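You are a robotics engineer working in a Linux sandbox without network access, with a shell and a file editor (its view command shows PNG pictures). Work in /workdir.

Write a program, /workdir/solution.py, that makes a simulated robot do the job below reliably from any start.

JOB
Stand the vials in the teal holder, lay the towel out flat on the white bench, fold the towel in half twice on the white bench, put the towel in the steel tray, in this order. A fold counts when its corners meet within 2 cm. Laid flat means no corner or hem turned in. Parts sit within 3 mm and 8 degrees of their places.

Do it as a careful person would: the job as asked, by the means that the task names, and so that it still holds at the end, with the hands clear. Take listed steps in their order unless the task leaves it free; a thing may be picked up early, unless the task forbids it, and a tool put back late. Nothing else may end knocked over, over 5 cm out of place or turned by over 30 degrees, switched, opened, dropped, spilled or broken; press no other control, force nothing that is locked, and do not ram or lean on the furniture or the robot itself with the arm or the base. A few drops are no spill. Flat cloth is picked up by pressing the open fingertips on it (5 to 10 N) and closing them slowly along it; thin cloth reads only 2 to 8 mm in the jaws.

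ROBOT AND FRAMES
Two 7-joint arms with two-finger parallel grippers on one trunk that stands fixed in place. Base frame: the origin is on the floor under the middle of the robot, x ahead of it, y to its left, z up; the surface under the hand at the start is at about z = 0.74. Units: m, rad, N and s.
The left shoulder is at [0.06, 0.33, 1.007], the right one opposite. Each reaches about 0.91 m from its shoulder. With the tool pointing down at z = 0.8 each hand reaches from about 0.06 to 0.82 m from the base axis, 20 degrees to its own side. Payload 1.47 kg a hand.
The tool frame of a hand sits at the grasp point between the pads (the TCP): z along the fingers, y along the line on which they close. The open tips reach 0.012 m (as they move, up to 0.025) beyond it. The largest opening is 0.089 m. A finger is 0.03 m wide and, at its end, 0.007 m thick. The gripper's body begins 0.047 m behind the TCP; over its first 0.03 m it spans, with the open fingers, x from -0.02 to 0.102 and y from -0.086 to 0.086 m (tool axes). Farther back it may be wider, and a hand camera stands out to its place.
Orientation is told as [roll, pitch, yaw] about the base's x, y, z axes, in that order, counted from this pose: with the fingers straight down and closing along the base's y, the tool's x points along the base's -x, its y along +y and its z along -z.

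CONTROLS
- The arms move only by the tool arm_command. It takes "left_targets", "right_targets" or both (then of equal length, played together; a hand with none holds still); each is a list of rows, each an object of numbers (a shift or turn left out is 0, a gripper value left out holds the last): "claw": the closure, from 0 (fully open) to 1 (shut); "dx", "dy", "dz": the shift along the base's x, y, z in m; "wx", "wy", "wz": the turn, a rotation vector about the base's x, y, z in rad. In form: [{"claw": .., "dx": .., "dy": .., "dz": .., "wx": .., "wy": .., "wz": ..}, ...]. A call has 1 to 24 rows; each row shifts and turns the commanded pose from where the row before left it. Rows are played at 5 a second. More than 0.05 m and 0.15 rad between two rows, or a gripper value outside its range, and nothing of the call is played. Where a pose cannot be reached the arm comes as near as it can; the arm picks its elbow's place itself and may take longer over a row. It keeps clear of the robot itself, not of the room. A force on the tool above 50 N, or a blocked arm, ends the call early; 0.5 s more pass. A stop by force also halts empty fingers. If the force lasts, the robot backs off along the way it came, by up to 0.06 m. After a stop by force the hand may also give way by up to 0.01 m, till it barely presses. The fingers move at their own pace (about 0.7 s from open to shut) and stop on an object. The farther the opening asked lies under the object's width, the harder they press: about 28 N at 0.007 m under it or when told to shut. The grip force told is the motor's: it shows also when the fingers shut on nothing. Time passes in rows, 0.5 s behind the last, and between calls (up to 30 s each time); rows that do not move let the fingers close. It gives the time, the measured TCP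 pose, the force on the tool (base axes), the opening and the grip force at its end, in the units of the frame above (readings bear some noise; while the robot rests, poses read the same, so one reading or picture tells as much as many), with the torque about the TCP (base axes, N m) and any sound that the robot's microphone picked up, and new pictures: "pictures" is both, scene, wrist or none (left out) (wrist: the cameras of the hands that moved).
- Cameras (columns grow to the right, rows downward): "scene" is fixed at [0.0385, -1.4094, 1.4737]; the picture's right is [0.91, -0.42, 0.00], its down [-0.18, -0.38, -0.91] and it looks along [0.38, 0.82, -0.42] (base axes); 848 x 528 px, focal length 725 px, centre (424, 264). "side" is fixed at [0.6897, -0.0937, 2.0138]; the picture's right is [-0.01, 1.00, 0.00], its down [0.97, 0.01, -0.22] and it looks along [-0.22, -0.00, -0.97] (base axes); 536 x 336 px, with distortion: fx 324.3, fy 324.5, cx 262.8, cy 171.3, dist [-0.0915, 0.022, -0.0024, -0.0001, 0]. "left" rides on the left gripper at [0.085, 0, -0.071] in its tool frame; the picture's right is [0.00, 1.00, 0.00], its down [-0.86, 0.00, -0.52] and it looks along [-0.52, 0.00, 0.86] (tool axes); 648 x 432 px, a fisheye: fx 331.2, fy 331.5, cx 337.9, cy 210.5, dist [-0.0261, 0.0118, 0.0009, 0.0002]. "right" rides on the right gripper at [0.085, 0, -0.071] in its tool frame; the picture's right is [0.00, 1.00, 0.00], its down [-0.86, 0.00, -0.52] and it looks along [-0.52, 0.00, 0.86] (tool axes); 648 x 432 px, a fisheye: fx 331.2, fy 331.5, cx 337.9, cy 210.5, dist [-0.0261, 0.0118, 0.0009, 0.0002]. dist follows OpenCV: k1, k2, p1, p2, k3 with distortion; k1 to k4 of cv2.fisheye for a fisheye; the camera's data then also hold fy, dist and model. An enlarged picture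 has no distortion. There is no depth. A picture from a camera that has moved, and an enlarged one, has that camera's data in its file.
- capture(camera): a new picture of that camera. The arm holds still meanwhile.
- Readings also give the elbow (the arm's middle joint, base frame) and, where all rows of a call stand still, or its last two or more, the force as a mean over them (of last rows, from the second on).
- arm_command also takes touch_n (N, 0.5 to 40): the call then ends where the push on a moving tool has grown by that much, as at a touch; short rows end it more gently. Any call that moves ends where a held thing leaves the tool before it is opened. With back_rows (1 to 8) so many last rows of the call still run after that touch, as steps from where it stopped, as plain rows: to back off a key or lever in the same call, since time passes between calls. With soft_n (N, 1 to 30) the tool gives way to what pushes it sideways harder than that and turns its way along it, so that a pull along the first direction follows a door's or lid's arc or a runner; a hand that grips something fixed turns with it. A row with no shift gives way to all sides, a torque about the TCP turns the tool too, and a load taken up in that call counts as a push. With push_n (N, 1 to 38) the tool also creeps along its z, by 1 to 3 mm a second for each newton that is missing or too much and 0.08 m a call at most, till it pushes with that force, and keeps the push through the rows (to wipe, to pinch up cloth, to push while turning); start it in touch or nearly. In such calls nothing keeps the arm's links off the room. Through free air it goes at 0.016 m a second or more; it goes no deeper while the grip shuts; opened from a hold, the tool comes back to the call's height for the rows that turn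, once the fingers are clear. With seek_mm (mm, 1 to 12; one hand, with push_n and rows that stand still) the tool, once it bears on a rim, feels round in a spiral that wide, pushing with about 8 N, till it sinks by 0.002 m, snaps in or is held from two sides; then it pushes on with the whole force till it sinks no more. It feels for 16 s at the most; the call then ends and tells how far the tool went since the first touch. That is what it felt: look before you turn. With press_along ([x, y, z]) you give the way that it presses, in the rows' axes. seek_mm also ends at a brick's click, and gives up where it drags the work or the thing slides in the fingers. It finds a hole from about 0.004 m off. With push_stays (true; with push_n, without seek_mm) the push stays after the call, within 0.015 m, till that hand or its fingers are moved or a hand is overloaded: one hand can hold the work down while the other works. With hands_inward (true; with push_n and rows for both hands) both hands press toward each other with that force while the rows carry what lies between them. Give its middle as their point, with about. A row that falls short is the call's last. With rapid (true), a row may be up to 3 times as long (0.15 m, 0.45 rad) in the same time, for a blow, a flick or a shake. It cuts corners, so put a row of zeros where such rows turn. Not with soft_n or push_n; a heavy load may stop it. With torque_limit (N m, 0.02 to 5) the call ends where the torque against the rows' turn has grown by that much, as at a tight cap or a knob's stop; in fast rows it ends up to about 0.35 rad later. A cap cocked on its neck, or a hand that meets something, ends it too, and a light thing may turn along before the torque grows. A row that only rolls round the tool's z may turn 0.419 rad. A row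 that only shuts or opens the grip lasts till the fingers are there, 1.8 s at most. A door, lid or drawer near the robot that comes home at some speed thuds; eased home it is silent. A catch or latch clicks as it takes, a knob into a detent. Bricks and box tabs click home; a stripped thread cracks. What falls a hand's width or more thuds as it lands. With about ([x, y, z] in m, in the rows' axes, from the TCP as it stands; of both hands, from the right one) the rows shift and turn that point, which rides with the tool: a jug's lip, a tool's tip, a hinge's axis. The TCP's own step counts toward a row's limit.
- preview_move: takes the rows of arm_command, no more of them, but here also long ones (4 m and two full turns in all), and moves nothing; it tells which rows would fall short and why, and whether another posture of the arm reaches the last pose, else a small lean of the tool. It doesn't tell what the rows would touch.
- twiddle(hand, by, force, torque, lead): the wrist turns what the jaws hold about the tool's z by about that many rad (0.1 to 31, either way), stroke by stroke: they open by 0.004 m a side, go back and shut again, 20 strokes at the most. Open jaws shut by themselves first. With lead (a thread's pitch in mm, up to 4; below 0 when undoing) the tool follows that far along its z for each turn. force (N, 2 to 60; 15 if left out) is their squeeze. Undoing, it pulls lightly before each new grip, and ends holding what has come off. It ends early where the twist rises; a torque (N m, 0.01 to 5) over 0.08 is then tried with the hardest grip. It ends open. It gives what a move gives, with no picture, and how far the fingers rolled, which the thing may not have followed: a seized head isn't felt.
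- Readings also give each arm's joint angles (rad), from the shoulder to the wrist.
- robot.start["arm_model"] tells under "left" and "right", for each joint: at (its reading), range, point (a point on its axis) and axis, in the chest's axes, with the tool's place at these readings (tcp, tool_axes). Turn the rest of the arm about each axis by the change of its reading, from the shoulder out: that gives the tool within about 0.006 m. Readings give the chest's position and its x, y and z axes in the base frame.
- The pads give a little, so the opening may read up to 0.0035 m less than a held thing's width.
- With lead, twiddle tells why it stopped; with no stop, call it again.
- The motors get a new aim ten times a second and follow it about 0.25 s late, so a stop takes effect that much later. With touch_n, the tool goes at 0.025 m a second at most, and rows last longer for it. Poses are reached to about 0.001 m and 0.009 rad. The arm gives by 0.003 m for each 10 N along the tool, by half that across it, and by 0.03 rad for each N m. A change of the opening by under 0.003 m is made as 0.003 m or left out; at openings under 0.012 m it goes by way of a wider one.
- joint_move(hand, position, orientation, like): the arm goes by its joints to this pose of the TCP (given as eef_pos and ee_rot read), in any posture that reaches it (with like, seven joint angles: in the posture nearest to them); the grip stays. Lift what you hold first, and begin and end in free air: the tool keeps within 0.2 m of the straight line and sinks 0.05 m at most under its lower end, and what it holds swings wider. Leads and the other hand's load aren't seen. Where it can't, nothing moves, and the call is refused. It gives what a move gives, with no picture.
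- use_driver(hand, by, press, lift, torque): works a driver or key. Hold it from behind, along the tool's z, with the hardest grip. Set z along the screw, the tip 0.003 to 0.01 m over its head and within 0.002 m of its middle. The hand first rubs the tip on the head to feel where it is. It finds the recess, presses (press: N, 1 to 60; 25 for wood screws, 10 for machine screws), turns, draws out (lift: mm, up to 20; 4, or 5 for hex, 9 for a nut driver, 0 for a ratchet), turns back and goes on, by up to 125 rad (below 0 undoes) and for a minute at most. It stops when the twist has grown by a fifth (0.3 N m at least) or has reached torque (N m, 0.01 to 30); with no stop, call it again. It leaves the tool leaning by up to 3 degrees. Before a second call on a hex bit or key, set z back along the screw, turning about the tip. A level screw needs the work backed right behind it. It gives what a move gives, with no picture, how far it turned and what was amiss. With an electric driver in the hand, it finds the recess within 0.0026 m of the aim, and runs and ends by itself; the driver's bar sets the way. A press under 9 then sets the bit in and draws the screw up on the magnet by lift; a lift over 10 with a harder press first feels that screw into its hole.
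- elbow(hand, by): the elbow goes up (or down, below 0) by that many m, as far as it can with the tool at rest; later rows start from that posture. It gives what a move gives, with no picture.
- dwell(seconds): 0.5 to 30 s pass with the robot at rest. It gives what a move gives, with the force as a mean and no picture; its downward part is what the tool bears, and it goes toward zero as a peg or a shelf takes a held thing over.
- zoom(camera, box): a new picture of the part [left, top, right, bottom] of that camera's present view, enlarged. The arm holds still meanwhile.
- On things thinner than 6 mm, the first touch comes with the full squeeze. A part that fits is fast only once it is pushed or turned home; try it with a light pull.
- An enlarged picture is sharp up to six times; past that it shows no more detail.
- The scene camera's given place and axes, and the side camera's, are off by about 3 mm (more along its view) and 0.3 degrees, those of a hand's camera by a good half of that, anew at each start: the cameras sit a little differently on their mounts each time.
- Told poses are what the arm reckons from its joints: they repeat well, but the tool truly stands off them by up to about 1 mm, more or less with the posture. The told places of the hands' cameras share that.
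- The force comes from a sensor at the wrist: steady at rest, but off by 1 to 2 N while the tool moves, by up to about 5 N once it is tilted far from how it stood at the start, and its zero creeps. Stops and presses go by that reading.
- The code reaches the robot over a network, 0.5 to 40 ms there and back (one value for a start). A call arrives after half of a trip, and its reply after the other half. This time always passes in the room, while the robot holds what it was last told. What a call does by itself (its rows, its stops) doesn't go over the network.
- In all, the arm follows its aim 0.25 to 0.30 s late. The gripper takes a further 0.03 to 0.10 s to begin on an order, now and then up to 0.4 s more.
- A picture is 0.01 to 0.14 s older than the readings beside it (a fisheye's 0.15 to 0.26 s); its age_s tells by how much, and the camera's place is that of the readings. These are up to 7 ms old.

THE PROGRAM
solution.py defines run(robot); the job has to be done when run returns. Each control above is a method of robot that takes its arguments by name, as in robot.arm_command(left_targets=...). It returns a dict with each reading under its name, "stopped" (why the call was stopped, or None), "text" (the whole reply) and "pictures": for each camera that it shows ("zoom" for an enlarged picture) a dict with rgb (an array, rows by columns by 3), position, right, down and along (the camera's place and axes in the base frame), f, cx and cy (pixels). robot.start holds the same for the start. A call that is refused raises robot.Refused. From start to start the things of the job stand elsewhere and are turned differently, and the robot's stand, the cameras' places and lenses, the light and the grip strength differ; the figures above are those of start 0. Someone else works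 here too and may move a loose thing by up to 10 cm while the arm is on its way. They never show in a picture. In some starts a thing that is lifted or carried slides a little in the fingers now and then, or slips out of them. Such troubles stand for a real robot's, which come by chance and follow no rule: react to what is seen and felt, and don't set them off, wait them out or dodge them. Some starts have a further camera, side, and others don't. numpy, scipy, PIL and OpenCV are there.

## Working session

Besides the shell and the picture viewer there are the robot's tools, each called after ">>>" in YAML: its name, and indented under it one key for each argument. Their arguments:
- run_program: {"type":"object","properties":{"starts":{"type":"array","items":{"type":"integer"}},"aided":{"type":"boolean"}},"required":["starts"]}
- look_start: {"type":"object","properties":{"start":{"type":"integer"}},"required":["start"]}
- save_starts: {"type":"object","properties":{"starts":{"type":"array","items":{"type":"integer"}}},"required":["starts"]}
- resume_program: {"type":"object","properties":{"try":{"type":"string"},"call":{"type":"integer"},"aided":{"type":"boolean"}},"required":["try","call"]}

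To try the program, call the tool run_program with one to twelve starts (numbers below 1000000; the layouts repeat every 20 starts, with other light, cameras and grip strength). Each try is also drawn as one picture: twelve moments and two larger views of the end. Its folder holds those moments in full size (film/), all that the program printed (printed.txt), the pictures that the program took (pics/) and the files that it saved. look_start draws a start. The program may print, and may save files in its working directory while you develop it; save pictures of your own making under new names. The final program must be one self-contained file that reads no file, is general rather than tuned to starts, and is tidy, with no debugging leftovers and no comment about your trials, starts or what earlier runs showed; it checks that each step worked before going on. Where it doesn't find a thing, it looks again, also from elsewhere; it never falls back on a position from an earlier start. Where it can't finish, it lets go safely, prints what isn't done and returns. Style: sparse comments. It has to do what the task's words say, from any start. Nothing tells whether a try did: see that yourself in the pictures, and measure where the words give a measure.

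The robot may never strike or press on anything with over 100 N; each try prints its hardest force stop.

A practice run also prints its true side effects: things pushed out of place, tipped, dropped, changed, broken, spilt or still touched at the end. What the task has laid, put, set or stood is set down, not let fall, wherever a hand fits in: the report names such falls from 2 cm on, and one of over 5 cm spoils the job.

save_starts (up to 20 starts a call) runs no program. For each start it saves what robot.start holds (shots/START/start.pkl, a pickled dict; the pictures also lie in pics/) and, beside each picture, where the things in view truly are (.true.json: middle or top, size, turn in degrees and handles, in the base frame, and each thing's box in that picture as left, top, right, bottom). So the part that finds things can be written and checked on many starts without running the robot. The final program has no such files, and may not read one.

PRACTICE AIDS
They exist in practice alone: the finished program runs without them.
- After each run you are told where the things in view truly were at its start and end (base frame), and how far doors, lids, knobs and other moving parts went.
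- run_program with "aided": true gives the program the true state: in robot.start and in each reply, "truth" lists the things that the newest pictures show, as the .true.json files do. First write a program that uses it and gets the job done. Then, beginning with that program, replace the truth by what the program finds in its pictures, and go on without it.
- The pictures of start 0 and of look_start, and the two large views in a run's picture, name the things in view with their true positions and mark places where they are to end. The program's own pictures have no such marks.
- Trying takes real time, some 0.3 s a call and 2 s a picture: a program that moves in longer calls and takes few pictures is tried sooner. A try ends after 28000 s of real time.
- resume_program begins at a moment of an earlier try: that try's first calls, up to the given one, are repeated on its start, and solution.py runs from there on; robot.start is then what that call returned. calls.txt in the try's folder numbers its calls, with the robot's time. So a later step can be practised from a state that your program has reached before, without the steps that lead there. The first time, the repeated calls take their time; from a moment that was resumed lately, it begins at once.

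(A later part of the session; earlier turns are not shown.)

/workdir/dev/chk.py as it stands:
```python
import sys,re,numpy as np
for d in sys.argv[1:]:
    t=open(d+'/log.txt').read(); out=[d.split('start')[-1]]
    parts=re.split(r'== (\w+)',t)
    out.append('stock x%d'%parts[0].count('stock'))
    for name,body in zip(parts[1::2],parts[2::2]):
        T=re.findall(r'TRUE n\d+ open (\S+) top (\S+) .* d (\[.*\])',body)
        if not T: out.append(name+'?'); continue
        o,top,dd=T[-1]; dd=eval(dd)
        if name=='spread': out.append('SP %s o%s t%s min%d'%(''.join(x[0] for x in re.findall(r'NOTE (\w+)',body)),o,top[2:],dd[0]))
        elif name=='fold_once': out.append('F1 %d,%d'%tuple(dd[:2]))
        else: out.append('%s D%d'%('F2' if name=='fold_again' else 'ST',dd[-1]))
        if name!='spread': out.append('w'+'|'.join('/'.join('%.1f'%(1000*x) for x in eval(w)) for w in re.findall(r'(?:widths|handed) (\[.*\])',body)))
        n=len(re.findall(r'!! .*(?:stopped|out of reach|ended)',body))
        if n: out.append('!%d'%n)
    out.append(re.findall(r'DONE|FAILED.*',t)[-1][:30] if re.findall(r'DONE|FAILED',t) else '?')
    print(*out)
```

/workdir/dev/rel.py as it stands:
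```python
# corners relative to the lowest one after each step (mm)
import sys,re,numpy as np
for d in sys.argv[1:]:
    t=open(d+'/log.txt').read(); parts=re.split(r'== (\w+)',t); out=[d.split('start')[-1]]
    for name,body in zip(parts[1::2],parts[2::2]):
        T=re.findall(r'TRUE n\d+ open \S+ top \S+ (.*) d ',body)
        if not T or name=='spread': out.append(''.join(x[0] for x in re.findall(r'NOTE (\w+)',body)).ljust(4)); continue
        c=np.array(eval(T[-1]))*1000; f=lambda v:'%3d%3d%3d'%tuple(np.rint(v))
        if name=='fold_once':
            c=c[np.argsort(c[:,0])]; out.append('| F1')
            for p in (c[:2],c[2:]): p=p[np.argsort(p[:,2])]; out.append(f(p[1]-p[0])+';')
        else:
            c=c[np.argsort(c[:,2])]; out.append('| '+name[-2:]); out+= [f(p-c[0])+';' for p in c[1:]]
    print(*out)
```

```bash
cd /workdir && cat src/e_job.py; cat dev/build.sh dev/main_all.py dev/xp.sh dev/x24.py dev/final.py
```

```text
class Bench:
    """What the hands' cameras have seen of the workplace."""

    def __init__(self, arms):
        self.arms = arms
        self.views = []
        self.holder = self.tray = self.rack = self.clutter = None

    @staticmethod
    def lookout(hand, xy):
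        p = at(xy, LOOK_Z)
        yaw = SIDE[hand] * max(0.0, SIDE[hand] * azimuth(hand, p) + 0.3)
        return Pose(p, yaw, -0.15 * along(yaw), 0.016)

    def surveys(self):
        """Yields both hands' views from one lookout after another."""
        for x, y in ((0.30, 0.22), (0.48, 0.16), (0.42, 0.45)):
            self.arms.park({hand: self.lookout(hand, (x, SIDE[hand] * y)) for hand in HANDS})
            self.views = [self.arms.look(hand) for hand in HANDS]
            self.note_holder(self.views)
            yield self.views

    def stand_aside(self, hand):
        self.arms.park({hand: self.lookout(hand, (0.38, SIDE[hand] * 0.62))})

    def note_holder(self, views):
        found = {view: find_holder(view) for view in views}
        views = [view for view in views if found[view]]
        if views:
            view = steepest(views, found[views[0]].centre)
            self.holder, self.tray = found[view], find_tray(view, found[view], self.tray)
        return bool(views)

    def furniture(self):
        return [box for box in (self.tray, self.holder, self.rack) if box]

    def clearance(self, *obstacles):
        """For each point of the plan, half the side of the largest free square round it."""
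        blocked = find_clutter(self.views) if self.clutter is None else self.clutter.copy()
        for box in self.furniture() + list(obstacles):
            blocked |= box.gap(PLAN) < 0
        return cv2.distanceTransform(np.uint8(~blocked), cv2.DIST_C, 3) * CELL

    def free_spot(self, room, near, *obstacles):
        score = 4 * np.minimum(self.clearance(*obstacles), room) - np.linalg.norm(PLAN - near, axis=2)
        return PLAN.reshape(-1, 2)[score.argmax()]


def hand_for(points):
    return min(HANDS, key=lambda hand: max(norm(p - shoulder(hand)[:2]) for p in points))


class Vials:
    """Takes the vials to the holder one by one."""

    def __init__(self, arms, bench):
        self.arms, self.bench = arms, bench
        self.total = 0
        self.housed = []
        self.foot = None
        self.to_do = ["stand the vials in the holder", *TOWEL_STEPS]

    def run(self):
        for _ in range(9):
            loose, holes = self.take_stock()
            print('stock', loose, holes, len(self.housed))
            if len(self.housed) >= max(self.total, 1) and not (loose and holes):
                return
            if not loose or not holes:
                raise Failed("the holder shows no free hole" if loose else "a vial is nowhere to be seen")
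            if any(self.bench.rack.gap(cap) > 0 and self.stand_up(cap) for cap in loose):
                continue
            loose.sort(key=lambda cap: norm(cap - self.bench.holder.centre))
            holes.sort(key=lambda hole: -norm(hole - loose[0]))
            hand = hand_for(loose + holes)
            self.bench.stand_aside(OTHER[hand])
            for i, (cap, hole) in enumerate(zip(loose, holes)):
                foot_z = self.clear_height(cap, hole, loose[i + 1:] + self.housed)
                if not (self.pick(hand, cap, foot_z) and self.place(hand, hole, foot_z)):
                    self.put_down(hand)
                    break
        raise Failed("the vials would not all go into the holder")

    def give_up(self):
        for hand in filter(self.holding, HANDS):
            self.put_down(hand)

    def take_stock(self):
        """The vials outside the holder, and its free holes."""
        bench = self.bench
        for views in bench.surveys():
            if bench.holder is None:
                continue
            seen = sorted(((norm(cap - view.origin[:2]), cap) for view in views for cap in find_caps(view)), key=lambda s: s[0])
            caps = []
            for _, cap in seen:
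                if nearest(caps, cap, 0.03) is None:
                    caps.append(cap)
            loose = [cap for cap in caps if bench.holder.gap(cap) > -0.005]
            self.housed = [cap for cap in caps if bench.holder.gap(cap) <= -0.005]
            holes = find_holes(steepest(views, bench.holder.centre), bench.holder.centre)
            if caps and bool(loose) == bool(holes) and len(caps) >= self.total:
                break
        if bench.holder is None:
            raise Failed("the teal holder is nowhere to be seen")
        if bench.rack is None and loose:
            bench.rack = Box(np.mean(loose, 0), box_round(loose).axis if len(loose) > 1 else LEFTWARD, RACK_HALF)
        self.total = self.total or len(caps)
        return loose, holes

    def clear_height(self, start, end, caps):
        """How high the vial's foot has to travel to pass over what is on the way."""
        way = Box((start + end) / 2, unit(end - start), np.array([norm(end - start) / 2, 0.03]))
        cells = grid(*way, 0.005)
        towel = any(view.sample(view.green, cells, TRAY_RIM_Z).mean() > 0.003 for view in self.bench.views)
        return CAP_TOP_Z + 0.03 if towel or any(way.gap(cap) < 0 for cap in caps) else TRAY_RIM_Z + 0.012

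    def free_spot(self):
        cloth = find_towel(self.bench.views)
        return self.bench.free_spot(0.15, [0.43, 0.0], *([cloth.box] if cloth else []))

    def holding(self, hand):
        return 0.008 < self.arms.width(hand) < 0.018 and self.arms.state[hand + "_grip_force"] > 4

    def foot_at(self, xy, z, yaw, lean):
        return Pose(at(xy, z) - tool_axes(yaw, lean) @ self.foot, yaw, lean)

    def grasp(self, hand, foot):
        """Shuts the jaws and notes where the vial's foot is in the tool's frame."""
        arms = self.arms
        arms.go({hand: arms.shifted(hand, width=0.0)})
        self.foot = arms.axes(hand).T @ (foot - arms.position(hand)) * [1, 0, 1]
        return self.holding(hand)

    def release(self, hand):
        self.arms.go({hand: self.arms.shifted(hand, width=VIAL_OPEN)})
        self.arms.go({hand: self.arms.shifted(hand, 0.06 * UP)}, step=0.02)

    def pick(self, hand, cap, foot_z):
        arms, bench = self.arms, self.bench
        top = CAP_TOP_Z if min(bench.rack.gap(cap), bench.tray.gap(cap)) < 0 else BENCH_Z + VIAL_LENGTH
        side = bench.rack.axis * np.sign(bench.rack.axis @ (cap - shoulder(hand)[:2]))
        yaw = yaw_for(hand, cap, side)
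        for lean in np.arange(0.0, 0.6, 0.05)[:, None] * side:
            hover = tips_at(at(cap, top + 0.05), yaw, lean, VIAL_OPEN)
            if stretch(hand, hover) < STRETCH_LIMIT:
                break
        if not arms.travel(hand, [hover._replace(p=hover.p - at(0.04 * side, -0.03)), hover]):
            return False
        cap = nearest(find_caps(arms.look(hand), top), cap, 0.02)
        print('cap', cap, lean)
        if cap is None:
            return False
        arms.sync([hand])
        arms.go({hand: [tips_at(at(cap + 0.01 * lean, z), yaw, lean, 2 * CAP_RADIUS)._replace(width=VIAL_OPEN)
                        for z in (top + 0.015, top - CAP_GRIP)]}, step=0.02)
        if self.grasp(hand, at(cap, top - VIAL_LENGTH)):
            arms.go({hand: arms.shifted(hand, (foot_z - top + VIAL_LENGTH) * UP)}, step=0.012)
        return self.holding(hand)

    def place(self, hand, hole, foot_z):
        """Sights the hole from just beyond it; if the holder has moved, backs off for a wider view."""
        arms, held = self.arms, self.arms.aim[hand]
        yaw = min((yaw_for(hand, hole, s * self.bench.holder.axis) for s in (1, -1)), key=lambda y: abs(y - held.yaw))
        lean, past = turned(held.lean, yaw - held.yaw), 0.02
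        for _ in range(4):
            hover = self.foot_at(hole + past * along(yaw), foot_z, yaw, lean)
            arms.rise(hover.p[2], [hand])
            if not (arms.travel(hand, [hover], 0.035) and self.holding(hand)):
                break
            found = nearest(find_holes(arms.look(hand), hole, 0.13), hole)
            print('hole', found)
            if found is not None and past > 0 and norm(found - hole) < 0.015:
                return self.insert(hand, self.foot_at(found, CAP_TOP_Z - VIAL_LENGTH, yaw, lean))
            hole, past = (hole, -0.08) if found is None else (found, 0.02)
            foot_z = CAP_TOP_Z + 0.015
        return False

    def insert(self, hand, seat):
        def above(height):
            return seat._replace(p=seat.p + height * UP)

        def short():
            return arms.position(hand)[2] - seat.p[2]

        arms = self.arms
        arms.sync([hand])
        if not arms.travel(hand, [above(short()), above(0.036)], 0.02):
            return False
        arms.sync([hand])
        for _ in range(3):
            arms.go({hand: [above(min(0.03, short())), above(0.001)]}, step=0.003, touch_n=5.0)
            print('short', arms.position(hand) - seat.p)
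            if short() < 0.008:
                break
        else:
            arms.go({hand: [arms.aim[hand]] * 2}, push_n=6.0, seek_mm=5.0, press_along=[0, 0, -1])
        if short() > 0.014:
            return False
        self.release(hand)
        return True

    def put_down(self, hand):
        """Stands a vial that is still in the hand on the bench."""
        arms = self.arms
        if self.holding(hand):
            spot, (_, yaw, lean, _) = self.free_spot(), arms.aim[hand]
            hover = self.foot_at(spot, CAP_TOP_Z + 0.03, yaw, lean)
            arms.rise(hover.p[2], [hand])
            arms.travel(hand, [hover, self.foot_at(spot, BENCH_Z + 0.02, yaw, lean)], 0.03)
            arms.sync([hand])
            arms.go({hand: self.foot_at(spot, BENCH_Z - 0.004, yaw, lean)}, step=0.002, touch_n=2.5)
        self.release(hand)

    def stand_up(self, near):
        """If the vial there has fallen, lays it where there is room, takes it aslant and tips it upright."""
        def over(cap, way, height, slant=0.0, width=None):
            return tips_over(cap, height, yaw_for(hand, cap, way), slant * way, 2 * CAP_RADIUS)._replace(width=width)

        arms, spot = self.arms, self.free_spot()
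        hand = hand_for([near, spot])
        self.bench.stand_aside(OTHER[hand])
        views = []
        for shift in (0.08, -0.04):
            arms.park({hand: over(near + shift * AHEAD, SIDE[hand] * LEFTWARD, 0.15, width=0.026)})
            views.append(arms.look(hand))
        fallen = find_fallen(views, near)
        print('fallen', fallen)
        if fallen is None:
            return False
        arms.roll({hand: over(*fallen, 0.1).yaw})
        arms.travel(hand, [over(*fallen, 0.12), over(*fallen, 0.07)])
        arms.sync([hand])
        arms.go({hand: [over(*fallen, 0.05), over(*fallen, 0.001)]}, step=0.005, touch_n=5.0)
        if self.grasp(hand, at(fallen[0], BENCH_Z)):
            way = SIDE[hand] * across(along(azimuth(hand, spot)))
            arms.rise(TRAVEL_Z + 0.02, [hand])
            arms.roll({hand: over(spot, way, 0.1).yaw})
            if arms.travel(hand, [over(spot, way, 0.11), over(spot, way, 0.012)], 0.03) and self.holding(hand):
                arms.sync([hand])
                arms.go({hand: over(spot, way, 0.001)}, step=0.003)
                arms.go({hand: arms.shifted(hand, width=0.022)})
                arms.go({hand: [over(spot + 0.012 * slant * way, way, 0.003, slant) for slant in np.linspace(0.0, VIAL_SLANT, 8)]})
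                arms.go({hand: over(spot + 0.012 * way, way, 0.0, VIAL_SLANT)}, step=0.001, touch_n=3.0)
                if self.grasp(hand, at(spot + (VIAL_LENGTH - 0.008) * way, LYING_Z - 0.002)):
                    arms.go({hand: [over(spot, way, 0.03, VIAL_SLANT), over(spot, way, 0.13, VIAL_SLANT - 1.53)]}, step=0.02)
        self.put_down(hand)
        return True
#!/bin/bash
# build.sh [main file]  -> solution.py with the logging wrapper
cd /workdir; cat src/[a-y]_*.py dev/dbg.py ${1:-dev/main.py} > solution.py; python3 dev/lint.py

def run(robot):
    global PEEK, VARIANT, FOLD_SLACK, CYCLES, ONCE
    PEEK = ('lying',); CYCLES = 5; ONCE = True
    np.set_printoptions(precision=4, suppress=True, legacy='1.25')
    FOLD_SLACK = 0.02
    r = Spy(robot); a = Arms(r); b = Bench(a); r.limit = 2400
    fold, once = Towel.fold_again, Towel.fold_once
    def fold_again(self):
        global PEEK
        PEEK = ('scooped', 'raised', 'lying', 'hang', 'entry'); return fold(self)
    def fold_once(self):
        peek(self, 'lying'); return once(self)
    Towel.fold_again, Towel.fold_once = fold_again, fold_once
    try:
        Vials(a, b).run()
        Towel(a, b).run()
        print('DONE')
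    except Failed as e:
        print('FAILED', e)
    except Exception:
        import traceback; print('FAILED crash', traceback.format_exc())
    print('real', _time.time() - r.t0)
#!/bin/bash
cd /workdir; echo "$1" > /tmp/q.py; cat ${X:-dev/x6.py} /tmp/p.py /tmp/q.py > /tmp/m.py; dev/build.sh /tmp/m.py | grep -v LOOKOUTS; true

def run(robot):
    r, a, b, t = setup(robot, OX, OY)
    f = t.fingers; hold = Hold(a, LEFTWARD); way = -AHEAD; spot = np.array(SPOT)
    top, start, end = BENCH_Z + TOWEL + 0.005, spot - (TOWEL / 2 + 0.03) * way, spot + (TOWEL / 2 - 0.02) * way
    def shots():
        for h in HANDS: a.zoom(h, [338 - 130, 255 - 110, 338 + 130, 255 + 100])
        shot(a, 'scene', at(end, .76), .12)
    if TAUT: f.draw_taut(hold, spot - .05 * AHEAD, top, TOWEL - .022)
    hold.apart = APART; a.go(hold.poses(spot - .05 * AHEAD, top), .004)
    shot(a, 'scene', at(spot - .05 * AHEAD, top - .1), .16)
    f.carry([hold.poses(start + s * (end - start), BENCH_Z + h, lean=l * way) for s, h, l in ((0, top - BENCH_Z, 0), (.4, .2, 0)) + KNOTS], .03)
    if LATE: f.draw_taut(hold, end, BENCH_Z + KNOTS[-1][1], TOWEL - .022)
    f.let_go(HANDS, W)
    shots()
    t.look(spot); shot(a, 'scene', at(spot, .75), .18)
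    for _ in range(3):
        r.dwell(seconds=10); a.look('left'); note(t)
    shot(a, 'scene', at(spot, .75), .18)
# the sources without their logging lines -> solution.py
import glob, re, subprocess
s = ''.join(open(f).read() for f in sorted(glob.glob('/workdir/src/*.py')))
s = re.sub(r"^ *(print\('|peek\(|note\(|if ONCE|if \(c := ).*\n", '', s, flags=re.M)
s = s.replace('range(CYCLES)', 'range(8)')
assert not re.search(r"peek|note\(|print\('|ONCE|CYCLES", s)
open('/workdir/solution.py', 'w').write(s)
subprocess.run(['python3', '/workdir/dev/lint.py'])
```

```bash
cd /workdir && python3 dev/chk.py runs/093* ; python3 dev/chk.py runs/085*; python3 dev/rel.py runs/093* 2>&1 | head -60; cat dev/dbg.py
```

```text
620 stock x2 SP dh o0.98 t755 min345 !1 F1 6,6 w2.8/2.8 F2 D11 w2.8/2.4 ST D10 w4.0|4.8/4.0|4.4/4.0 DONE
621 stock x2 SP dh o0.98 t753 min342 !1 F1 5,6 w2.2/3.3 F2 D12 w3.0/2.2 ST D10 w4.4|5.2/4.1|4.8/6.3 DONE
622 stock x2 SP ddhh o0.97 t755 min332 F1 4,9 w3.2/2.9 F2 D12 w2.9/2.4 ST D7 w4.3|6.0/4.0|4.8/4.8 DONE
624 stock x2 SP dh o0.99 t753 min341 F1 2,3 w2.4/2.4 F2 D358 w FAILED the towel did not come 
625 stock x2 SP dhh o0.97 t756 min337 !3 F1 3,6 w2.9/2.9 F2 D15 w2.9/2.3 ST D11 w4.7|6.5/4.7|4.7/6.8 DONE
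626 stock x2 SP dhh o0.98 t752 min343 !1 F1 6,7 w2.7/2.4 F2 D9 w2.7/2.4 ST D10 w3.6|4.8/3.6|4.4/4.8 DONE
628 stock x2 SP ddhsd o0.44 t774 min21 !1 FAILED the towel did not come 
631 stock x2 SP dh o1.00 t753 min345 F1 4,4 w3.2/2.8 F2 D14 w2.8/2.3 ST D10 w4.4|6.4/3.9|4.8/3.9 DONE
635 stock x2 SP dh o1.00 t756 min341 F1 3,5 w2.7/2.7 F2 D14 w2.7/2.4 ST D11 w4.5|6.3/4.5|4.8/4.8 DONE
639 stock x2 SP ddhh o0.98 t754 min345 !2 F1 4,9 w2.9/2.9 F2 D12 w2.9/2.3 ST D26 w2.1|4.4/1.6|3.9/3.9 DONE
644 stock x2 SP dh o0.98 t752 min343 F1 3,5 w2.4/2.7 F2 D13 w2.4/2.4 ST D10 w4.1|5.3/4.1|4.4/4.4 DONE
659 stock x2 SP dhh o0.99 t750 min344 !1 F1 3,3 w2.7/2.4 F2 D8 w2.7/2.4 ST D9 w4.1|5.1/4.1|4.3/4.9 DONE
544 stock x2 SP ddhh o0.97 t759 min339 !1 F1 10,19 w3.3/2.9 F2 D13 w2.9/2.4 ST D11 w5.5|6.4/5.3|4.8/5.9 DONE
580 stock x2 SP dh o0.95 t756 min336 F1 3,5 w2.7/2.7 F2 D13 w2.7/2.4 ST D9 w4.1|5.9/4.1|4.3/4.9 DONE
581 stock x2 SP dh o0.98 t755 min345 !1 F1 2,15 w3.0/2.2 F2 D9 w2.2/2.2 ST D9 w4.1|4.8/4.4|4.8/6.7 DONE
583 stock x2 SP dhh o0.98 t751 min342 !2 F1 7,13 w2.6/2.6 F2 D14 w2.6/2.3 ST D12 w4.0|6.3/4.0|4.3/6.3 DONE
584 stock x2 SP ddh o0.99 t752 min347 !2 F1 2,3 w2.9/2.9 F2 D14 w2.9/2.9 ST D13 w4.4|5.9/4.4|4.4/4.4 DONE
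586 stock x2 SP dh o0.94 t756 min330 F1 3,16 w2.7/2.7 F2 D11 w2.7/2.4 ST D11 w4.4|5.2/4.0|4.8/6.4 DONE
591 stock x2 SP dhh o0.98 t751 min343 !2 F1 5,11 w2.7/2.7 F2 D18 w2.7/2.4 ST D13 w6.5|5.9/5.9|4.3/5.1 DONE
595 stock x4 SP dhh o0.98 t751 min345 !2 F1 4,6 w2.9/2.9 F2 D11 w3.2/2.3 ST D9 w4.3|6.1/4.3|4.9/6.4 DONE
599 stock x2 SP dh o0.95 t756 min324 !1 F1 3,4 w2.9/2.9 F2 D12 w2.3/2.3 ST D10 w4.0|5.2/4.0|4.8/6.8 DONE
604 stock x2 SP dhh o0.99 t750 min344 !3 F1 3,8 w2.7/2.7 F2 D13 w2.7/2.4 ST D11 w4.4|6.5/4.4|4.8/6.5 DONE
611 stock x2 SP dhh o0.98 t750 min345 !2 F1 3,7 w2.8/2.8 F2 D18 w2.8/2.5 ST D16 w3.9|4.8/3.9|4.5/4.5 DONE
619 stock x2 SP dh o0.94 t756 min332 !1 F1 2,5 w3.0/3.0 F2 D12 w3.0/2.2 ST D10 w4.1|6.3/4.1|4.8/5.9 DONE
620 dh   | F1   3  4  4;   6  2  1; | in   6  2  1;   2  4  3;  -1  7  8; | ow  -1  6  2;  -2  5  4;  -4 -1  9;
621 dh   | F1   3  4  1;   6  2  1; | in   5  4  2;   7  6  6;  -1  9  8; | ow   0  6  2;  -3  6  7;  -3  0  8;
622 ddhh | F1   4  8  1;   4 -1  1; | in   5  0  1;  -1  5  5;  -5  5  6; | ow  -1  3  2;  -4  2  3;  -2 -3  6;
624 dh   | F1  -2  1  1;   1  3  1; | in 355 -3  0;  -2  2  1; 356  0  1;
625 dhh  | F1   3  3  4;   0  2  2; | in   0  2  2;   1  2  7; -11  6  8; | ow   0  2  1;  -2  3  7;  -2 -5  9;
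626 dhh  | F1   5  4  3;   6 -2  1; | in   4  1  2;  -3  6  4;   0  4  5; | ow   0  5  1;  -3  5  4;  -5 -2  6;
628 ddhsd
631 dh   | F1   3  2  0;   3  3  1; | in   4  4  2;   5  0  8;  -4  7 11; | ow  -1  4  2;   0  4  8;  -2  0 10;
635 dh   | F1  -1 -3  1;   5  2  1; | in   3  5  2;   4  2  9;  -5  8 11; | ow  -3  3  2;  -1  3  9;  -4 -3 10;
639 ddhh | F1   5  4  7;   3 -2  1; | in   4 -1  1;  -1  0  2;  -5  2  8; | ow   1  2  1;   0 -1  2;  -1-23  8;
644 dh   | F1   0 -3  0;   1  2  4; | in   1  3  2;   3  0  6;  -7  7  9; | ow   0  3  2;   3  6  6;  -2 -2  9;
659 dhh  | F1   1  3  0;   2 -2  1; | in   2  0  2;   5  1  5;  -2  5  6; | ow   1  3  1;  -1  6  6;  -4  0  7;


import time as _time, json as _json
_L = []
def _log():
    if not _L: _L.append(open('log.txt', 'w', buffering=1))
    return _L[0]
say = print
def print(*a): say('  #', *a, file=_log())
class Spy:
    def __init__(s, robot):
        s._r = robot; s.start = robot.start; s.Refused = robot.Refused; s.n = 0; s.truth = robot.start.get('truth'); s.t0 = _time.time()
        if 'left_eef_pos' not in s.start:
            s.start = dict(s.start, **{k: v for k, v in robot.dwell(seconds=0.5).items() if k != 'pictures'}); s.n = 1
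        s.log = _log(); s.pic = 0; s.limit = 1e9
    def towel(s):
        for t in s.truth or []:
            if t['name'] == 'towel': return t
    def corners(s): return np.array(s.towel()['own_corners'])
    def __getattr__(s, name):
        f = getattr(s._r, name)
        def g(**kw):
            if _time.time() - s.t0 > s.limit: raise Failed('dev time limit')
            t = _time.time(); r = f(**kw); s.n += 1
            if r.get('truth'): s.truth = r['truth']
            line = '%d %s %.0fs' % (s.n, name, _time.time() - t)
            if 'clock' in r:
                line += ' t=%.1f' % r['clock']
                for h in HANDS:
                    if h + '_targets' in kw or name != 'arm_command':
                        line += ' %s n%d %s r%s F%s w%.4f g%.0f j7 %.2f' % (h[0].upper(), len(kw.get(h + '_targets', [])), r[h + '_eef_pos'], [round(v, 2) for v in r[h + '_ee_rot']], r[h + '_force'], r[h + '_grip_width'], r[h + '_grip_force'], r[h + '_joint angles'][6])
                line += ' ' + str({k: v for k, v in kw.items() if 'targets' not in k} or '')
                extra = [l for l in r['text'].split('\n') if not l.startswith(('left_', 'right_', 'chest', 'clock', 'left joints', 'right joints', 'stops so far'))]
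                if extra: line += ' !! ' + ' | '.join(extra)[:300]
            else:
                line += ' ' + str({k: v for k, v in kw.items() if 'targets' not in k})
                if name == 'preview_move': line += r['text'][:400]
            for c, p in (r.get('pictures') or {}).items():
                import pickle
                q = dict(p); q['png'] = cv2.imencode('.png', q.pop('rgb'))[1]
                pickle.dump(dict(pic=q, truth=r.get('truth')), open('p%03d_%s.pkl' % (s.n, c), 'wb'))
                tw = [t for t in r.get('truth') or [] if t['name'] == 'towel']
                if tw: line += ' %s open %s top %s' % (tw[0]['own_corners'], tw[0]['lies_open'], tw[0]['top_z'])
            s.log.write(line.replace(', ', ',') + '\n')
            return r
        return g

CYCLES = 4; ONCE = True; VARIANT = 9; FOLD_LEAN = 0.4; SWEEP = 0.0; PEEK = ()
def note(t):
    tw = t.arms.robot.towel()
    if tw:
        c = np.array(tw['own_corners']); d = [norm(c[i] - c[j]) for i in range(4) for j in range(i)]
        print('  TRUE n%d open %.2f top %.3f' % (t.arms.robot.n, tw['lies_open'], tw['top_z']), tw['own_corners'], 'd', (np.sort(d) * 1000).round().astype(int).tolist())
_scene = []
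def peek(t, what):
    if what not in PEEK: return
    a = t.arms
    if what in ('hang', 'lying'):
        if not _scene: _scene.append(View(a.robot.start['pictures']['scene']) if 'scene' in (a.robot.start.get('pictures') or {}) else a.look('scene'))
        v = _scene[0]; p = (a.tips('left') + a.tips('right')) / 2; p[2] = (p[2] + .74) / 2
        R = max(0.15, 0.6 * norm(a.tips('left') - a.tips('right')), p[2] - .7)
        if what == 'lying': p = at(t.cloth.box.centre, .75); R = t.cloth.box.half.max() * 1.25
        u = v.project(p); k = R * v.focal[0] / norm(p - v.origin)
        try: a.zoom('scene', [max(0, u[0] - 1.2 * k), max(0, u[1] - k), min(v.level.shape[1], u[0] + 1.2 * k), min(v.level.shape[0], u[1] + k)])
        except a.robot.Refused: pass
    if what == 'raised':
        u = _scene[0].project(a.tips('right') + [.03, .04, -0.02]); a.zoom('scene', [u[0] - 54, u[1] - 40, u[0] + 54, u[1] + 40])
    elif 'end' in PEEK:
        if not _scene: _scene.append(a.look('scene'))
        u = _scene[0].project(a.tips('right') - [0, 0, 0.005]); a.zoom('scene', [u[0] - 24, u[1] - 24, u[0] + 24, u[1] + 24])
        a.zoom('right', [338 - 60, 255 - 70, 338 + 60, 255 + 50])
    elif what in ('scooped', 'turned', 'entry', 'pat'): a.zoom('left', [338 - 200, 255 - 120, 338 + 200, 255 + 130])
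    elif what not in ('hang', 'lying'):
        for h in HANDS: a.zoom(h, [338 - 150, 255 - 150, 338 + 150, 255 + 50])
    print('  peek', what, a.robot.n, [a.width(h) for h in HANDS]); note(t)

def setup(robot, ox=0.0, oy=0.0):
    """For resumed tries: the known furniture by hand."""
    np.set_printoptions(precision=4, suppress=True, legacy='1.25')
    r = Spy(robot); a = Arms(r); b = Bench(a); o = np.array([ox, oy])
    b.holder = Box(o + [.284, -.415], along(np.pi / 2), HOLDER_HALF); b.tray = Box(o + [.427, -.415], along(0), np.full(2, TRAY_HALF)); b.rack = Box(o + [.261, .195], along(np.pi / 2), RACK_HALF)
    t = Towel.__new__(Towel); t.arms = a; t.bench = b; t.cloth = None; t.shunned = []; t.fingers = Fingers(a); t.to_do = list(TOWEL_STEPS); t.held_hem = -AHEAD
    b.clutter = Box(o + [.543, -.105], along(0), np.array([.334, .489])).gap(PLAN) > 0
    return r, a, b, t

def shot(a, cam, p, R):
    v = _views.get(cam)
    if v is None: v = _views[cam] = a.look(cam)
    u = v.project(p); k = R * v.focal[0] / norm(p - v.origin); H, W = v.level.shape
    a.zoom(cam, [max(0, u[0] - 1.25 * k), max(0, u[1] - k), min(W, u[0] + 1.25 * k), min(H, u[1] + k)])
_views = {}
```

```bash
cd /workdir && ls runs | tail -15; sed -n '/== fold_once/,$p' runs/093_start624/log.txt | cut -c1-230 | head -70
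```

```text
090_start599
091_start599
092_start599
093_start620
093_start621
093_start622
093_start624
093_start625
093_start626
093_start628
093_start631
093_start635
093_start639
093_start644
093_start659
  # == fold_once
90 zoom 1s {'camera': 'scene','box': [232,152,507,382]} [[0.413,-0.175,0.741],[0.754,-0.175,0.741],[0.762,0.177,0.741],[0.418,0.182,0.741]] open 0.99 top 0.753
  #   peek lying 90 [0.0156, 0.0163]
  #   TRUE n90 open 0.99 top 0.753 [[0.413, -0.175, 0.741], [0.754, -0.175, 0.741], [0.762, 0.177, 0.741], [0.418, 0.182, 0.741]] d [341, 344, 352, 357, 490, 496]
  # strip place [0.5   0.002] [1. 0.]
91 arm_command 2s t=156.6 R n9 [0.5889,-0.152,1.1373] r[0.0,-0.0,-1.58] F[-0.2,0.6,0.0] w0.0163 g0 j7 -1.17 
92 arm_command 2s t=158.9 L n9 [0.5786,0.1673,0.8442] r[-0.01,-0.01,-1.58] F[0.0,0.8,0.5] w0.0394 g0 j7 1.85 R n9 [0.5748,-0.1593,0.8449] r[-0.0,-0.0,-1.58] F[0.2,0.9,0.6] w0.0391 g0 j7 -1.11 
93 capture 1s {'camera': 'left'} [[0.413,-0.175,0.741],[0.754,-0.175,0.741],[0.762,0.177,0.741],[0.418,0.182,0.741]] open 0.99 top 0.753
  # middle [-0.012500000000000004, -0.0005000000000000004] 0.0005000000000000004
  # take left [0.5809 0.1802] [0.5809 0.1807] 4.7 [-0.  0.]
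94 capture 1s {'camera': 'right'} [[0.413,-0.175,0.741],[0.754,-0.175,0.741],[0.762,0.177,0.741],[0.418,0.182,0.741]] open 0.99 top 0.753
  # middle [0.0029999999999999957, -0.016000000000000004] 0.0024999999999999953
  # take right [ 0.576  -0.1713] [ 0.576  -0.1738] -1.58 [0. 0.]
95 arm_command 2s t=160.6 L n5 [0.5814,0.1673,0.7656] r[0.0,0.0,-1.59] F[-0.5,0.1,4.1] w0.0401 g0 j7 1.84 R n5 [0.5767,-0.1597,0.7659] r[0.0,-0.0,-1.58] F[0.0,-0.6,4.6] w0.0394 g0 j7 -1.06 
96 arm_command 2s t=161.3 L n1 [0.582,0.1672,0.7659] r[0.0,0.0,-1.59] F[-0.1,0.2,6.3] w0.0401 g1 j7 1.84 R n1 [0.577,-0.1598,0.7658] r[0.0,0.0,-1.58] F[-0.5,-0.5,7.1] w0.0394 g1 j7 -1.06 
97 arm_command 2s t=162.0 L n1 [0.5822,0.1671,0.7658] r[0.0,0.0,-1.59] F[-1.2,0.6,8.4] w0.0401 g1 j7 1.84 R n1 [0.5769,-0.1597,0.7658] r[0.0,0.0,-1.58] F[-0.2,-0.3,7.2] w0.0394 g1 j7 -1.06 
98 arm_command 3s t=163.3 L n1 [0.5834,0.1664,0.7667] r[0.0,-0.0,-1.59] F[-0.7,0.1,9.1] w0.0248 g2 j7 1.84 R n1 [0.5781,-0.1592,0.767] r[0.01,0.01,-1.58] F[0.8,0.5,7.9] w0.0241 g1 j7 -1.06 
99 arm_command 3s t=164.4 L n1 [0.583,0.1667,0.7668] r[0.01,-0.0,-1.59] F[-0.7,0.0,9.3] w0.0133 g1 j7 1.84 R n1 [0.5777,-0.1591,0.7669] r[0.01,0.0,-1.58] F[-0.1,1.1,7.8] w0.0116 g1 j7 -1.06 
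100 arm_command 15s t=169.9 L n1 [0.5839,0.1664,0.7664] r[0.01,-0.0,-1.59] F[0.7,-0.4,8.1] w0.0041 g4 j7 1.84 R n1 [0.5782,-0.16,0.7664] r[0.01,0.01,-1.58] F[1.5,0.0,7.0] w0.0031 g6 j7 -1.07 
101 arm_command 5s t=171.2 L n4 [0.5811,0.1677,0.7966] r[-0.0,-0.0,-1.59] F[0.1,-0.3,0.1] w0.0024 g28 j7 1.84 R n4 [0.5758,-0.1604,0.7969] r[-0.0,0.01,-1.58] F[0.2,0.5,-0.5] w0.0024 g3 j7 -1.09 
  # widths [0.0024, 0.0024]
102 arm_command 18s t=176.6 L n24 [0.6651,0.0319,0.9544] r[0.0,0.01,-2.97] F[-0.3,-0.1,-0.3] w0.0024 g28 j7 0.68 R n24 [0.3463,-0.026,0.9556] r[-0.01,-0.01,-2.96] F[0.2,-0.3,-0.5] w0.0024 g3 j7 0.51 
103 arm_command 3s t=177.7 L n2 [0.6594,0.0043,0.9541] r[0.01,0.04,3.13] F[0.0,-0.2,-0.2] w0.0024 g28 j7 0.56 R n2 [0.3337,0.0023,0.9551] r[-0.01,-0.01,-3.14] F[0.2,0.4,-0.4] w0.0024 g3 j7 0.77 
104 arm_command 2s t=178.4 L n1 [0.6609,0.0039,0.9552] r[0.03,0.06,3.14] F[0.1,-0.6,0.1] w0.0024 g27 j7 0.56 R n1 [0.3325,0.0027,0.9554] r[-0.01,-0.01,-3.14] F[0.4,0.2,-0.1] w0.0024 g3 j7 0.77 {'touch_n': 2.5}
  # apart 0.32893599947323104 [ 0.1 -0.6  0.1] [ 0.4  0.2 -0.1] 0.0024 0.0024
105 arm_command 18s t=183.9 L n24 [0.6587,-0.0308,0.8311] r[-0.2,0.13,3.13] F[0.2,-0.2,-0.5] w0.0024 g28 j7 0.73 R n24 [0.3338,-0.0347,0.8312] r[-0.27,-0.01,-3.13] F[0.6,0.4,0.4] w0.0024 g3 j7 0.29 
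106 arm_command 9s t=186.3 L n6 [0.6548,-0.0757,0.7685] r[-0.25,0.28,3.1] F[-0.1,-0.2,2.8] w0.0024 g28 j7 0.90 R n6 [0.334,-0.0816,0.769] r[-0.43,0.0,-3.13] F[0.7,0.7,2.2] w0.0024 g4 j7 -0.49 
107 arm_command 3s t=187.3 R n1 [0.3332,-0.0823,0.7681] r[-0.43,0.0,-3.13] F[0.3,0.6,0.2] w0.0136 g0 j7 -0.50 
108 arm_command 6s t=189.3 L n6 [0.6542,-0.0751,0.8789] r[-0.23,0.3,3.1] F[-0.1,-0.4,-0.2] w0.0177 g0 j7 0.83 
109 arm_command 8s t=192.8 L n15 [0.4973,0.1041,1.1366] r[-0.0,0.0,-1.57] F[-0.1,-0.4,-0.2] w0.0177 g0 j7 2.04 
110 capture 2s {'camera': 'left'} [[0.318,0.094,0.742],[0.32,0.093,0.741],[0.675,0.089,0.741],[0.676,0.092,0.742]] open 0.5 top 0.762
  # strip [array([0.3165, 0.097 ]), array([0.676, 0.093]), array([ 0.6735, -0.0865])]
  #   TRUE n110 open 0.50 top 0.762 [[0.318, 0.094, 0.742], [0.32, 0.093, 0.741], [0.675, 0.089, 0.741], [0.676, 0.092, 0.742]] d [2, 3, 355, 356, 357, 358]
  # == fold_again
111 arm_command 2s t=193.8 R n1 [0.3335,-0.0822,0.7681] r[-0.43,0.0,-3.13] F[0.1,0.4,0.3] w0.0000 g22 j7 -0.50 
112 arm_command 6s t=195.9 L n4 [0.4065,0.13,1.0015] r[-0.01,0.0,-1.57] F[-0.1,-0.1,-0.2] w0.0177 g0 j7 2.10 
113 arm_command 6s t=198.2 L n9 [0.4067,0.1298,1.0019] r[-0.01,0.0,1.55] F[-0.3,-0.1,0.2] w0.0177 g0 j7 -0.98 
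114 arm_command 6s t=200.1 L n6 [0.3056,0.0813,0.901] r[-0.8,-0.0,1.55] F[0.7,0.5,-1.3] w0.0796 g0 j7 0.31 
115 arm_command 3s t=201.1 R n2 [0.3335,-0.0825,0.8572] r[-0.43,-0.0,-3.14] F[0.6,0.8,0.1] w0.0000 g23 j7 -0.16 
116 arm_command 3s t=204.4 L n14 [0.5824,0.157,1.1371] r[-0.0,0.01,2.02] F[-0.1,0.2,-0.3] w0.0160 g0 j7 -0.87 R n14 [0.5842,-0.145,1.1374] r[-0.0,-0.01,1.56] F[0.2,0.1,0.0] w0.0160 g0 j7 2.06 
117 arm_command 2s t=206.5 L n8 [0.5826,0.156,1.1371] r[-0.0,0.0,-1.57] F[-0.1,-0.4,-0.1] w0.0160 g0 j7 1.74 
118 arm_command 1s t=207.4 L n2 [0.5829,0.1563,1.1366] r[-0.0,0.0,-1.57] F[-0.2,-0.5,-0.2] w0.0160 g0 j7 1.74 R n2 [0.5846,-0.145,1.1371] r[-0.0,-0.0,1.57] F[0.6,0.3,0.5] w0.0160 g0 j7 2.06 
119 capture 2s {'camera': 'left'} [[0.318,0.094,0.742],[0.32,0.092,0.741],[0.675,0.089,0.741],[0.676,0.092,0.742]] open 0.5 top 0.756
120 capture 2s {'camera': 'right'} [[0.318,0.094,0.742],[0.32,0.092,0.741],[0.675,0.089,0.741],[0.676,0.092,0.742]] open 0.5 top 0.756
  # cloth share 0.486 whole 1 ragged 0.003 sides [0.356 0.175 0.36  0.174] missing [0.004 0.003 0.004 0.004] quad [[0.316, -0.076], [0.673, -0.081], [0.677, 0.094], [0.317, 0.099]]
  #   TRUE n120 open 0.50 top 0.756 [[0.318, 0.094, 0.742], [0.32, 0.092, 0.741], [0.675, 0.089, 0.741], [0.676, 0.092, 0.742]] d [3, 3, 355, 356, 357, 358]
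121 zoom 1s {'camera': 'scene','box': [181,154,464,389]} [[0.318,0.094,0.742],[0.32,0.092,0.741],[0.675,0.089,0.741],[0.676,0.092,0.742]] open 0.5 top 0.756
  #   peek lying 121 [0.016, 0.016]
  #   TRUE n121 open 0.50 top 0.756 [[0.318, 0.094, 0.742], [0.32, 0.092, 0.741], [0.675, 0.089, 0.741], [0.676, 0.092, 0.742]] d [3, 3, 355, 356, 357, 358]
  # FAILED the towel did not come to lie as it should
  # real 527.5312309265137
```

```bash
cd /workdir && ls runs/093_start624 runs/093_start624/pics | head -80; for d in runs/093_start6* runs/085*; do echo $d $(sed -n '/== fold_once/,/== fold_again/p' $d/log.txt | grep -B3 -A0 'R n1 .* w0.01[34]' | tail -2 | sed 's/.*R n/R n/' | cut -c1-90 | tr '\n' '|') $(grep -A1 '== fold_again' $d/log.txt | tail -1 | sed 's/.*F\[/F[/'); done
```

```text
runs/093_start624:
calls.txt
film
film.png
log.txt
p002_left.pkl
p003_right.pkl
p007_right.pkl
p012_right.pkl
p018_right.pkl
p023_right.pkl
p029_right.pkl
p034_right.pkl
p040_left.pkl
p041_right.pkl
p045_left.pkl
p046_right.pkl
p049_left.pkl
p050_right.pkl
p066_left.pkl
p067_right.pkl
p070_left.pkl
p071_right.pkl
p088_left.pkl
p089_right.pkl
p090_zoom.pkl
p093_left.pkl
p094_right.pkl
p110_left.pkl
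p119_left.pkl
p120_right.pkl
p121_zoom.pkl
pics
printed.txt
solution.py

runs/093_start624/pics:
000_left.json
000_left.png
000_right.json
000_right.png
000_scene.json
000_scene.png
000_side.json
000_side.png
002_left.json
002_left.png
003_right.json
003_right.png
008_right.json
008_right.png
015_right.json
015_right.png
023_right.json
023_right.png
029_right.json
029_right.png
037_right.json
037_right.png
043_right.json
043_right.png
050_left.json
050_left.png
051_right.json
051_right.png
057_left.json
057_left.png
058_right.json
058_right.png
061_left.json
061_left.png
062_right.json
062_right.png
084_left.json
084_left.png
085_right.json
085_right.png
089_left.json
089_left.png
090_right.json
runs/093_start620 R n6 [0.3236,-0.0758,0.7685] r[-0.43,-0.0,-3.14] F[0.2,0.5,0.3] w0.0028 g9 j7 -0.48 |R n1 [0.3236,-0.0759,0.7684] r[-0.43,-0.0,-3.14] F[0.0,0.4,0.2] w0.0136 g0 j7 -0.48 | F[0.0,0.7,0.0] w0.0024 g27 j7 -0.47
runs/093_start621 R n6 [0.3228,-0.0748,0.7695] r[-0.43,-0.0,-3.14] F[0.4,0.2,0.4] w0.0030 g2 j7 -0.48 |R n1 [0.3229,-0.0748,0.7694] r[-0.43,-0.0,-3.14] F[0.3,0.3,0.3] w0.0141 g0 j7 -0.48 | F[0.4,0.2,0.1] w0.0022 g22 j7 -0.48
runs/093_start622 R n6 [0.3227,-0.0758,0.7676] r[-0.43,-0.0,-3.14] F[0.3,-0.6,0.9] w0.0029 g8 j7 -0.51 |R n1 [0.3227,-0.0759,0.7681] r[-0.43,-0.0,-3.14] F[0.1,-1.4,2.3] w0.0137 g0 j7 -0.50 | F[0.1,-0.8,1.1] w0.0024 g26 j7 -0.50
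runs/093_start624 R n6 [0.334,-0.0816,0.769] r[-0.43,0.0,-3.13] F[0.7,0.7,2.2] w0.0024 g4 j7 -0.49 |R n1 [0.3332,-0.0823,0.7681] r[-0.43,0.0,-3.13] F[0.3,0.6,0.2] w0.0136 g0 j7 -0.50 | F[0.1,0.4,0.3] w0.0000 g22 j7 -0.50
runs/093_start625 R n6 [0.3197,-0.0761,0.7682] r[-0.43,-0.0,-3.14] F[-0.3,0.5,0.1] w0.0029 g3 j7 -0.49 |R n1 [0.3197,-0.076,0.7682] r[-0.43,-0.0,-3.14] F[-0.4,0.4,0.2] w0.0140 g0 j7 -0.49 | F[-0.5,0.4,0.2] w0.0023 g20 j7 -0.49
runs/093_start626 R n6 [0.3231,-0.0808,0.7694] r[-0.43,0.0,3.14] F[-0.1,0.7,-0.5] w0.0024 g27 j7 -0.51 |R n1 [0.3228,-0.0808,0.7692] r[-0.43,0.0,3.14] F[-0.6,0.7,-0.5] w0.0144 g0 j7 -0.51 | F[-0.6,0.6,-0.5] w0.0024 g28 j7 -0.51
runs/093_start628
runs/093_start631 R n6 [0.3788,-0.0711,0.7681] r[-0.43,0.0,-3.12] F[0.2,-0.3,-0.2] w0.0028 g5 j7 -0.32 |R n1 [0.3788,-0.0712,0.7681] r[-0.43,0.0,-3.12] F[0.1,-0.2,0.0] w0.0136 g0 j7 -0.32 | F[0.0,0.0,0.1] w0.0023 g21 j7 -0.32
runs/093_start635 R n6 [0.3826,-0.0764,0.7691] r[-0.43,0.0,-3.13] F[0.3,0.8,0.3] w0.0027 g5 j7 -0.29 |R n1 [0.3827,-0.0768,0.769] r[-0.43,0.0,-3.13] F[0.0,0.6,0.2] w0.0141 g0 j7 -0.29 | F[0.0,0.7,0.2] w0.0024 g22 j7 -0.29
runs/093_start639 R n6 [0.3254,-0.0296,0.7676] r[-0.43,-0.01,-3.12] F[0.5,0.0,-0.3] w0.0029 g5 j7 -0.40 |R n1 [0.3256,-0.0293,0.7681] r[-0.43,-0.01,-3.11] F[0.4,0.7,1.0] w0.0135 g0 j7 -0.40 | F[0.1,-0.3,-0.4] w0.0023 g28 j7 -0.40
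runs/093_start644 R n6 [0.3316,-0.0856,0.7683] r[-0.43,-0.01,-3.14] F[0.4,-0.5,0.0] w0.0027 g5 j7 -0.50 |R n1 [0.3317,-0.0856,0.7683] r[-0.43,-0.01,-3.14] F[0.3,-0.6,-0.2] w0.0136 g0 j7 -0.49 | F[0.0,-0.5,-0.2] w0.0024 g28 j7 -0.49
runs/093_start659 R n6 [0.327,-0.0296,0.769] r[-0.43,0.0,-3.12] F[-0.1,0.5,0.0] w0.0024 g28 j7 -0.39 |R n1 [0.3272,-0.0297,0.7686] r[-0.43,-0.0,-3.12] F[-0.1,0.7,0.1] w0.0143 g0 j7 -0.38 | F[-0.3,0.7,0.0] w0.0024 g28 j7 -0.38
runs/085_start544 R n6 [0.3332,-0.081,0.768] r[-0.43,-0.0,-3.14] F[0.2,0.7,0.4] w0.0029 g5 j7 -0.48 |R n1 [0.3332,-0.081,0.768] r[-0.43,-0.0,-3.14] F[0.2,0.5,0.2] w0.0136 g0 j7 -0.48 | F[0.2,0.9,0.5] w0.0024 g28 j7 -0.48
runs/085_start580 R n6 [0.3206,-0.0745,0.7687] r[-0.43,0.0,3.14] F[-0.7,0.0,0.4] w0.0027 g9 j7 -0.50 |R n1 [0.3207,-0.0745,0.7687] r[-0.43,0.0,-3.13] F[-0.6,0.0,0.5] w0.0135 g0 j7 -0.50 | F[-0.6,-0.2,0.3] w0.0024 g28 j7 -0.50
runs/085_start581 R n6 [0.3225,-0.0764,0.7689] r[-0.43,-0.0,3.14] F[-0.6,-0.1,0.0] w0.0022 g28 j7 -0.50 |R n1 [0.3225,-0.0763,0.7689] r[-0.43,-0.01,3.14] F[-0.6,0.1,0.1] w0.0144 g0 j7 -0.50 | F[0.0,0.3,1.0] w0.0022 g27 j7 -0.50
runs/085_start583 R n6 [0.3235,-0.0755,0.7693] r[-0.43,-0.0,-3.13] F[0.0,0.1,-0.2] w0.0026 g5 j7 -0.49 |R n1 [0.3235,-0.0754,0.7693] r[-0.43,-0.0,-3.13] F[-0.1,0.2,0.0] w0.0139 g0 j7 -0.49 | F[0.1,0.0,0.1] w0.0023 g28 j7 -0.49
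runs/085_start584 R n6 [0.335,-0.0829,0.7684] r[-0.43,0.0,-3.14] F[-0.3,1.1,0.3] w0.0029 g6 j7 -0.50 |R n1 [0.3349,-0.0828,0.7684] r[-0.43,0.0,-3.14] F[-0.4,1.1,0.3] w0.0136 g0 j7 -0.49 | F[-0.4,1.0,0.4] w0.0029 g5 j7 -0.49
runs/085_start586 R n6 [0.3215,-0.0791,0.7687] r[-0.42,0.0,-3.14] F[-0.6,-0.4,0.5] w0.0027 g10 j7 -0.48 |R n1 [0.3218,-0.0783,0.7687] r[-0.42,0.0,-3.14] F[-0.2,-0.4,0.2] w0.0136 g0 j7 -0.48 | F[-0.2,-0.1,0.0] w0.0024 g25 j7 -0.48
runs/085_start591 R n6 [0.3801,-0.077,0.7682] r[-0.43,0.0,-3.12] F[1.0,1.4,-0.4] w0.0027 g6 j7 -0.41 |R n1 [0.38,-0.0772,0.7682] r[-0.43,0.0,-3.12] F[0.3,1.2,-0.5] w0.0135 g0 j7 -0.41 | F[0.4,1.2,-0.6] w0.0024 g28 j7 -0.41
runs/085_start595 R n6 [0.3871,-0.078,0.7686] r[-0.43,0.0,-3.12] F[0.1,0.3,0.4] w0.0029 g5 j7 -0.41 |R n1 [0.3871,-0.0781,0.7687] r[-0.43,0.0,-3.13] F[0.1,0.3,0.0] w0.0136 g0 j7 -0.41 | F[0.0,0.3,0.0] w0.0023 g27 j7 -0.41
runs/085_start599 R n6 [0.3244,-0.0312,0.7688] r[-0.43,0.0,-3.11] F[-1.0,-0.2,0.4] w0.0029 g4 j7 -0.41 |R n1 [0.3244,-0.0312,0.7688] r[-0.43,0.0,-3.11] F[-1.2,-0.3,0.5] w0.0140 g0 j7 -0.41 | F[-1.3,-0.5,0.4] w0.0023 g28 j7 -0.41
runs/085_start604 R n6 [0.3364,-0.0813,0.7689] r[-0.44,0.0,-3.14] F[0.0,0.1,0.6] w0.0027 g7 j7 -0.50 |R n1 [0.3362,-0.0814,0.769] r[-0.44,0.0,-3.14] F[-0.2,0.1,0.4] w0.0136 g0 j7 -0.50 | F[-0.1,0.2,0.4] w0.0024 g22 j7 -0.50
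runs/085_start611 R n6 [0.3824,-0.0764,0.7692] r[-0.43,0.01,-3.13] F[0.4,0.0,0.4] w0.0028 g4 j7 -0.37 |R n1 [0.3822,-0.0763,0.7693] r[-0.43,0.01,-3.13] F[0.2,0.0,0.3] w0.0140 g0 j7 -0.37 | F[0.2,0.1,0.3] w0.0025 g28 j7 -0.37
runs/085_start619 R n6 [0.3219,-0.032,0.7691] r[-0.43,-0.0,-3.12] F[-0.4,0.3,0.3] w0.0030 g9 j7 -0.41 |R n1 [0.3219,-0.0321,0.7691] r[-0.43,-0.0,-3.12] F[-0.6,0.3,0.2] w0.0137 g0 j7 -0.41 | F[-0.4,0.1,0.2] w0.0022 g27 j7 -0.40
```

```bash
cd /workdir && cat dev/sheet.py && python3 dev/sheet.py 2 700 runs/093_start624/p110_left.pkl runs/093_start624/p120_right.pkl runs/093_start624/p121_zoom.pkl runs/093_start620/p1[01]*_left.pkl; grep -n "0.014" old/src069/f_towel.py dev/x9.py | head
```

```text
import sys, cv2, pickle, numpy as np
def loadpic(f):
    d=pickle.load(open(f,'rb'))
    if 'png' in d['pic']: d['pic']['rgb']=cv2.imdecode(d['pic'].pop('png'),1)
    return d
def load(f):
    if f.endswith('.pkl'):
        return np.uint8(255*(loadpic(f)['pic']['rgb'][:,:,::-1]/255.)**0.65).copy()
    return cv2.imread(f)
def sheet(out, ims, cols=3, w=560, names=None):
    cells=[]
    for i,im in enumerate(ims):
        s=w/im.shape[1]; im=cv2.resize(im,None,fx=s,fy=s,interpolation=cv2.INTER_AREA)[:, :w]
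        if names: cv2.putText(im,names[i],(4,16),0,0.5,(0,0,255),1)
        cells.append(im)
    rows=[]
    for i in range(0,len(cells),cols):
        cs=cells[i:i+cols]; h=max(c.shape[0] for c in cs)
        row=np.zeros((h,w*cols,3),np.uint8)
        for j,c in enumerate(cs): row[:c.shape[0],j*w:j*w+c.shape[1]]=c
        rows.append(row)
    cv2.imwrite(out,np.vstack(rows))
if __name__=='__main__':
    cols=int(sys.argv[1]); w=int(sys.argv[2]); fs=sys.argv[3:]
    sheet('/workdir/view/s.png',[load(f) for f in fs],cols,w,[f.split('/')[-1][:-4] for f in fs])
old/src069/f_towel.py:223:                  for forward, height, tilt, swing in ((0.005, 0.03, CREASE_TILT, 0.0), (0.014, 0.056, 1.05, 0.25))]
old/src069/f_towel.py:275:                    "right": at(far - 0.013 * way - (0.009 + apart) * left, BENCH_Z + 0.014)}
old/src069/f_towel.py:291:                     for hand, width, off in (("left", 0.04, 0.02 * way), ("right", 0.014, -0.02 * left))}, step=0.02)
old/src069/f_towel.py:532:            arms.go({"right": arms.shifted("right", width=0.014)})
```

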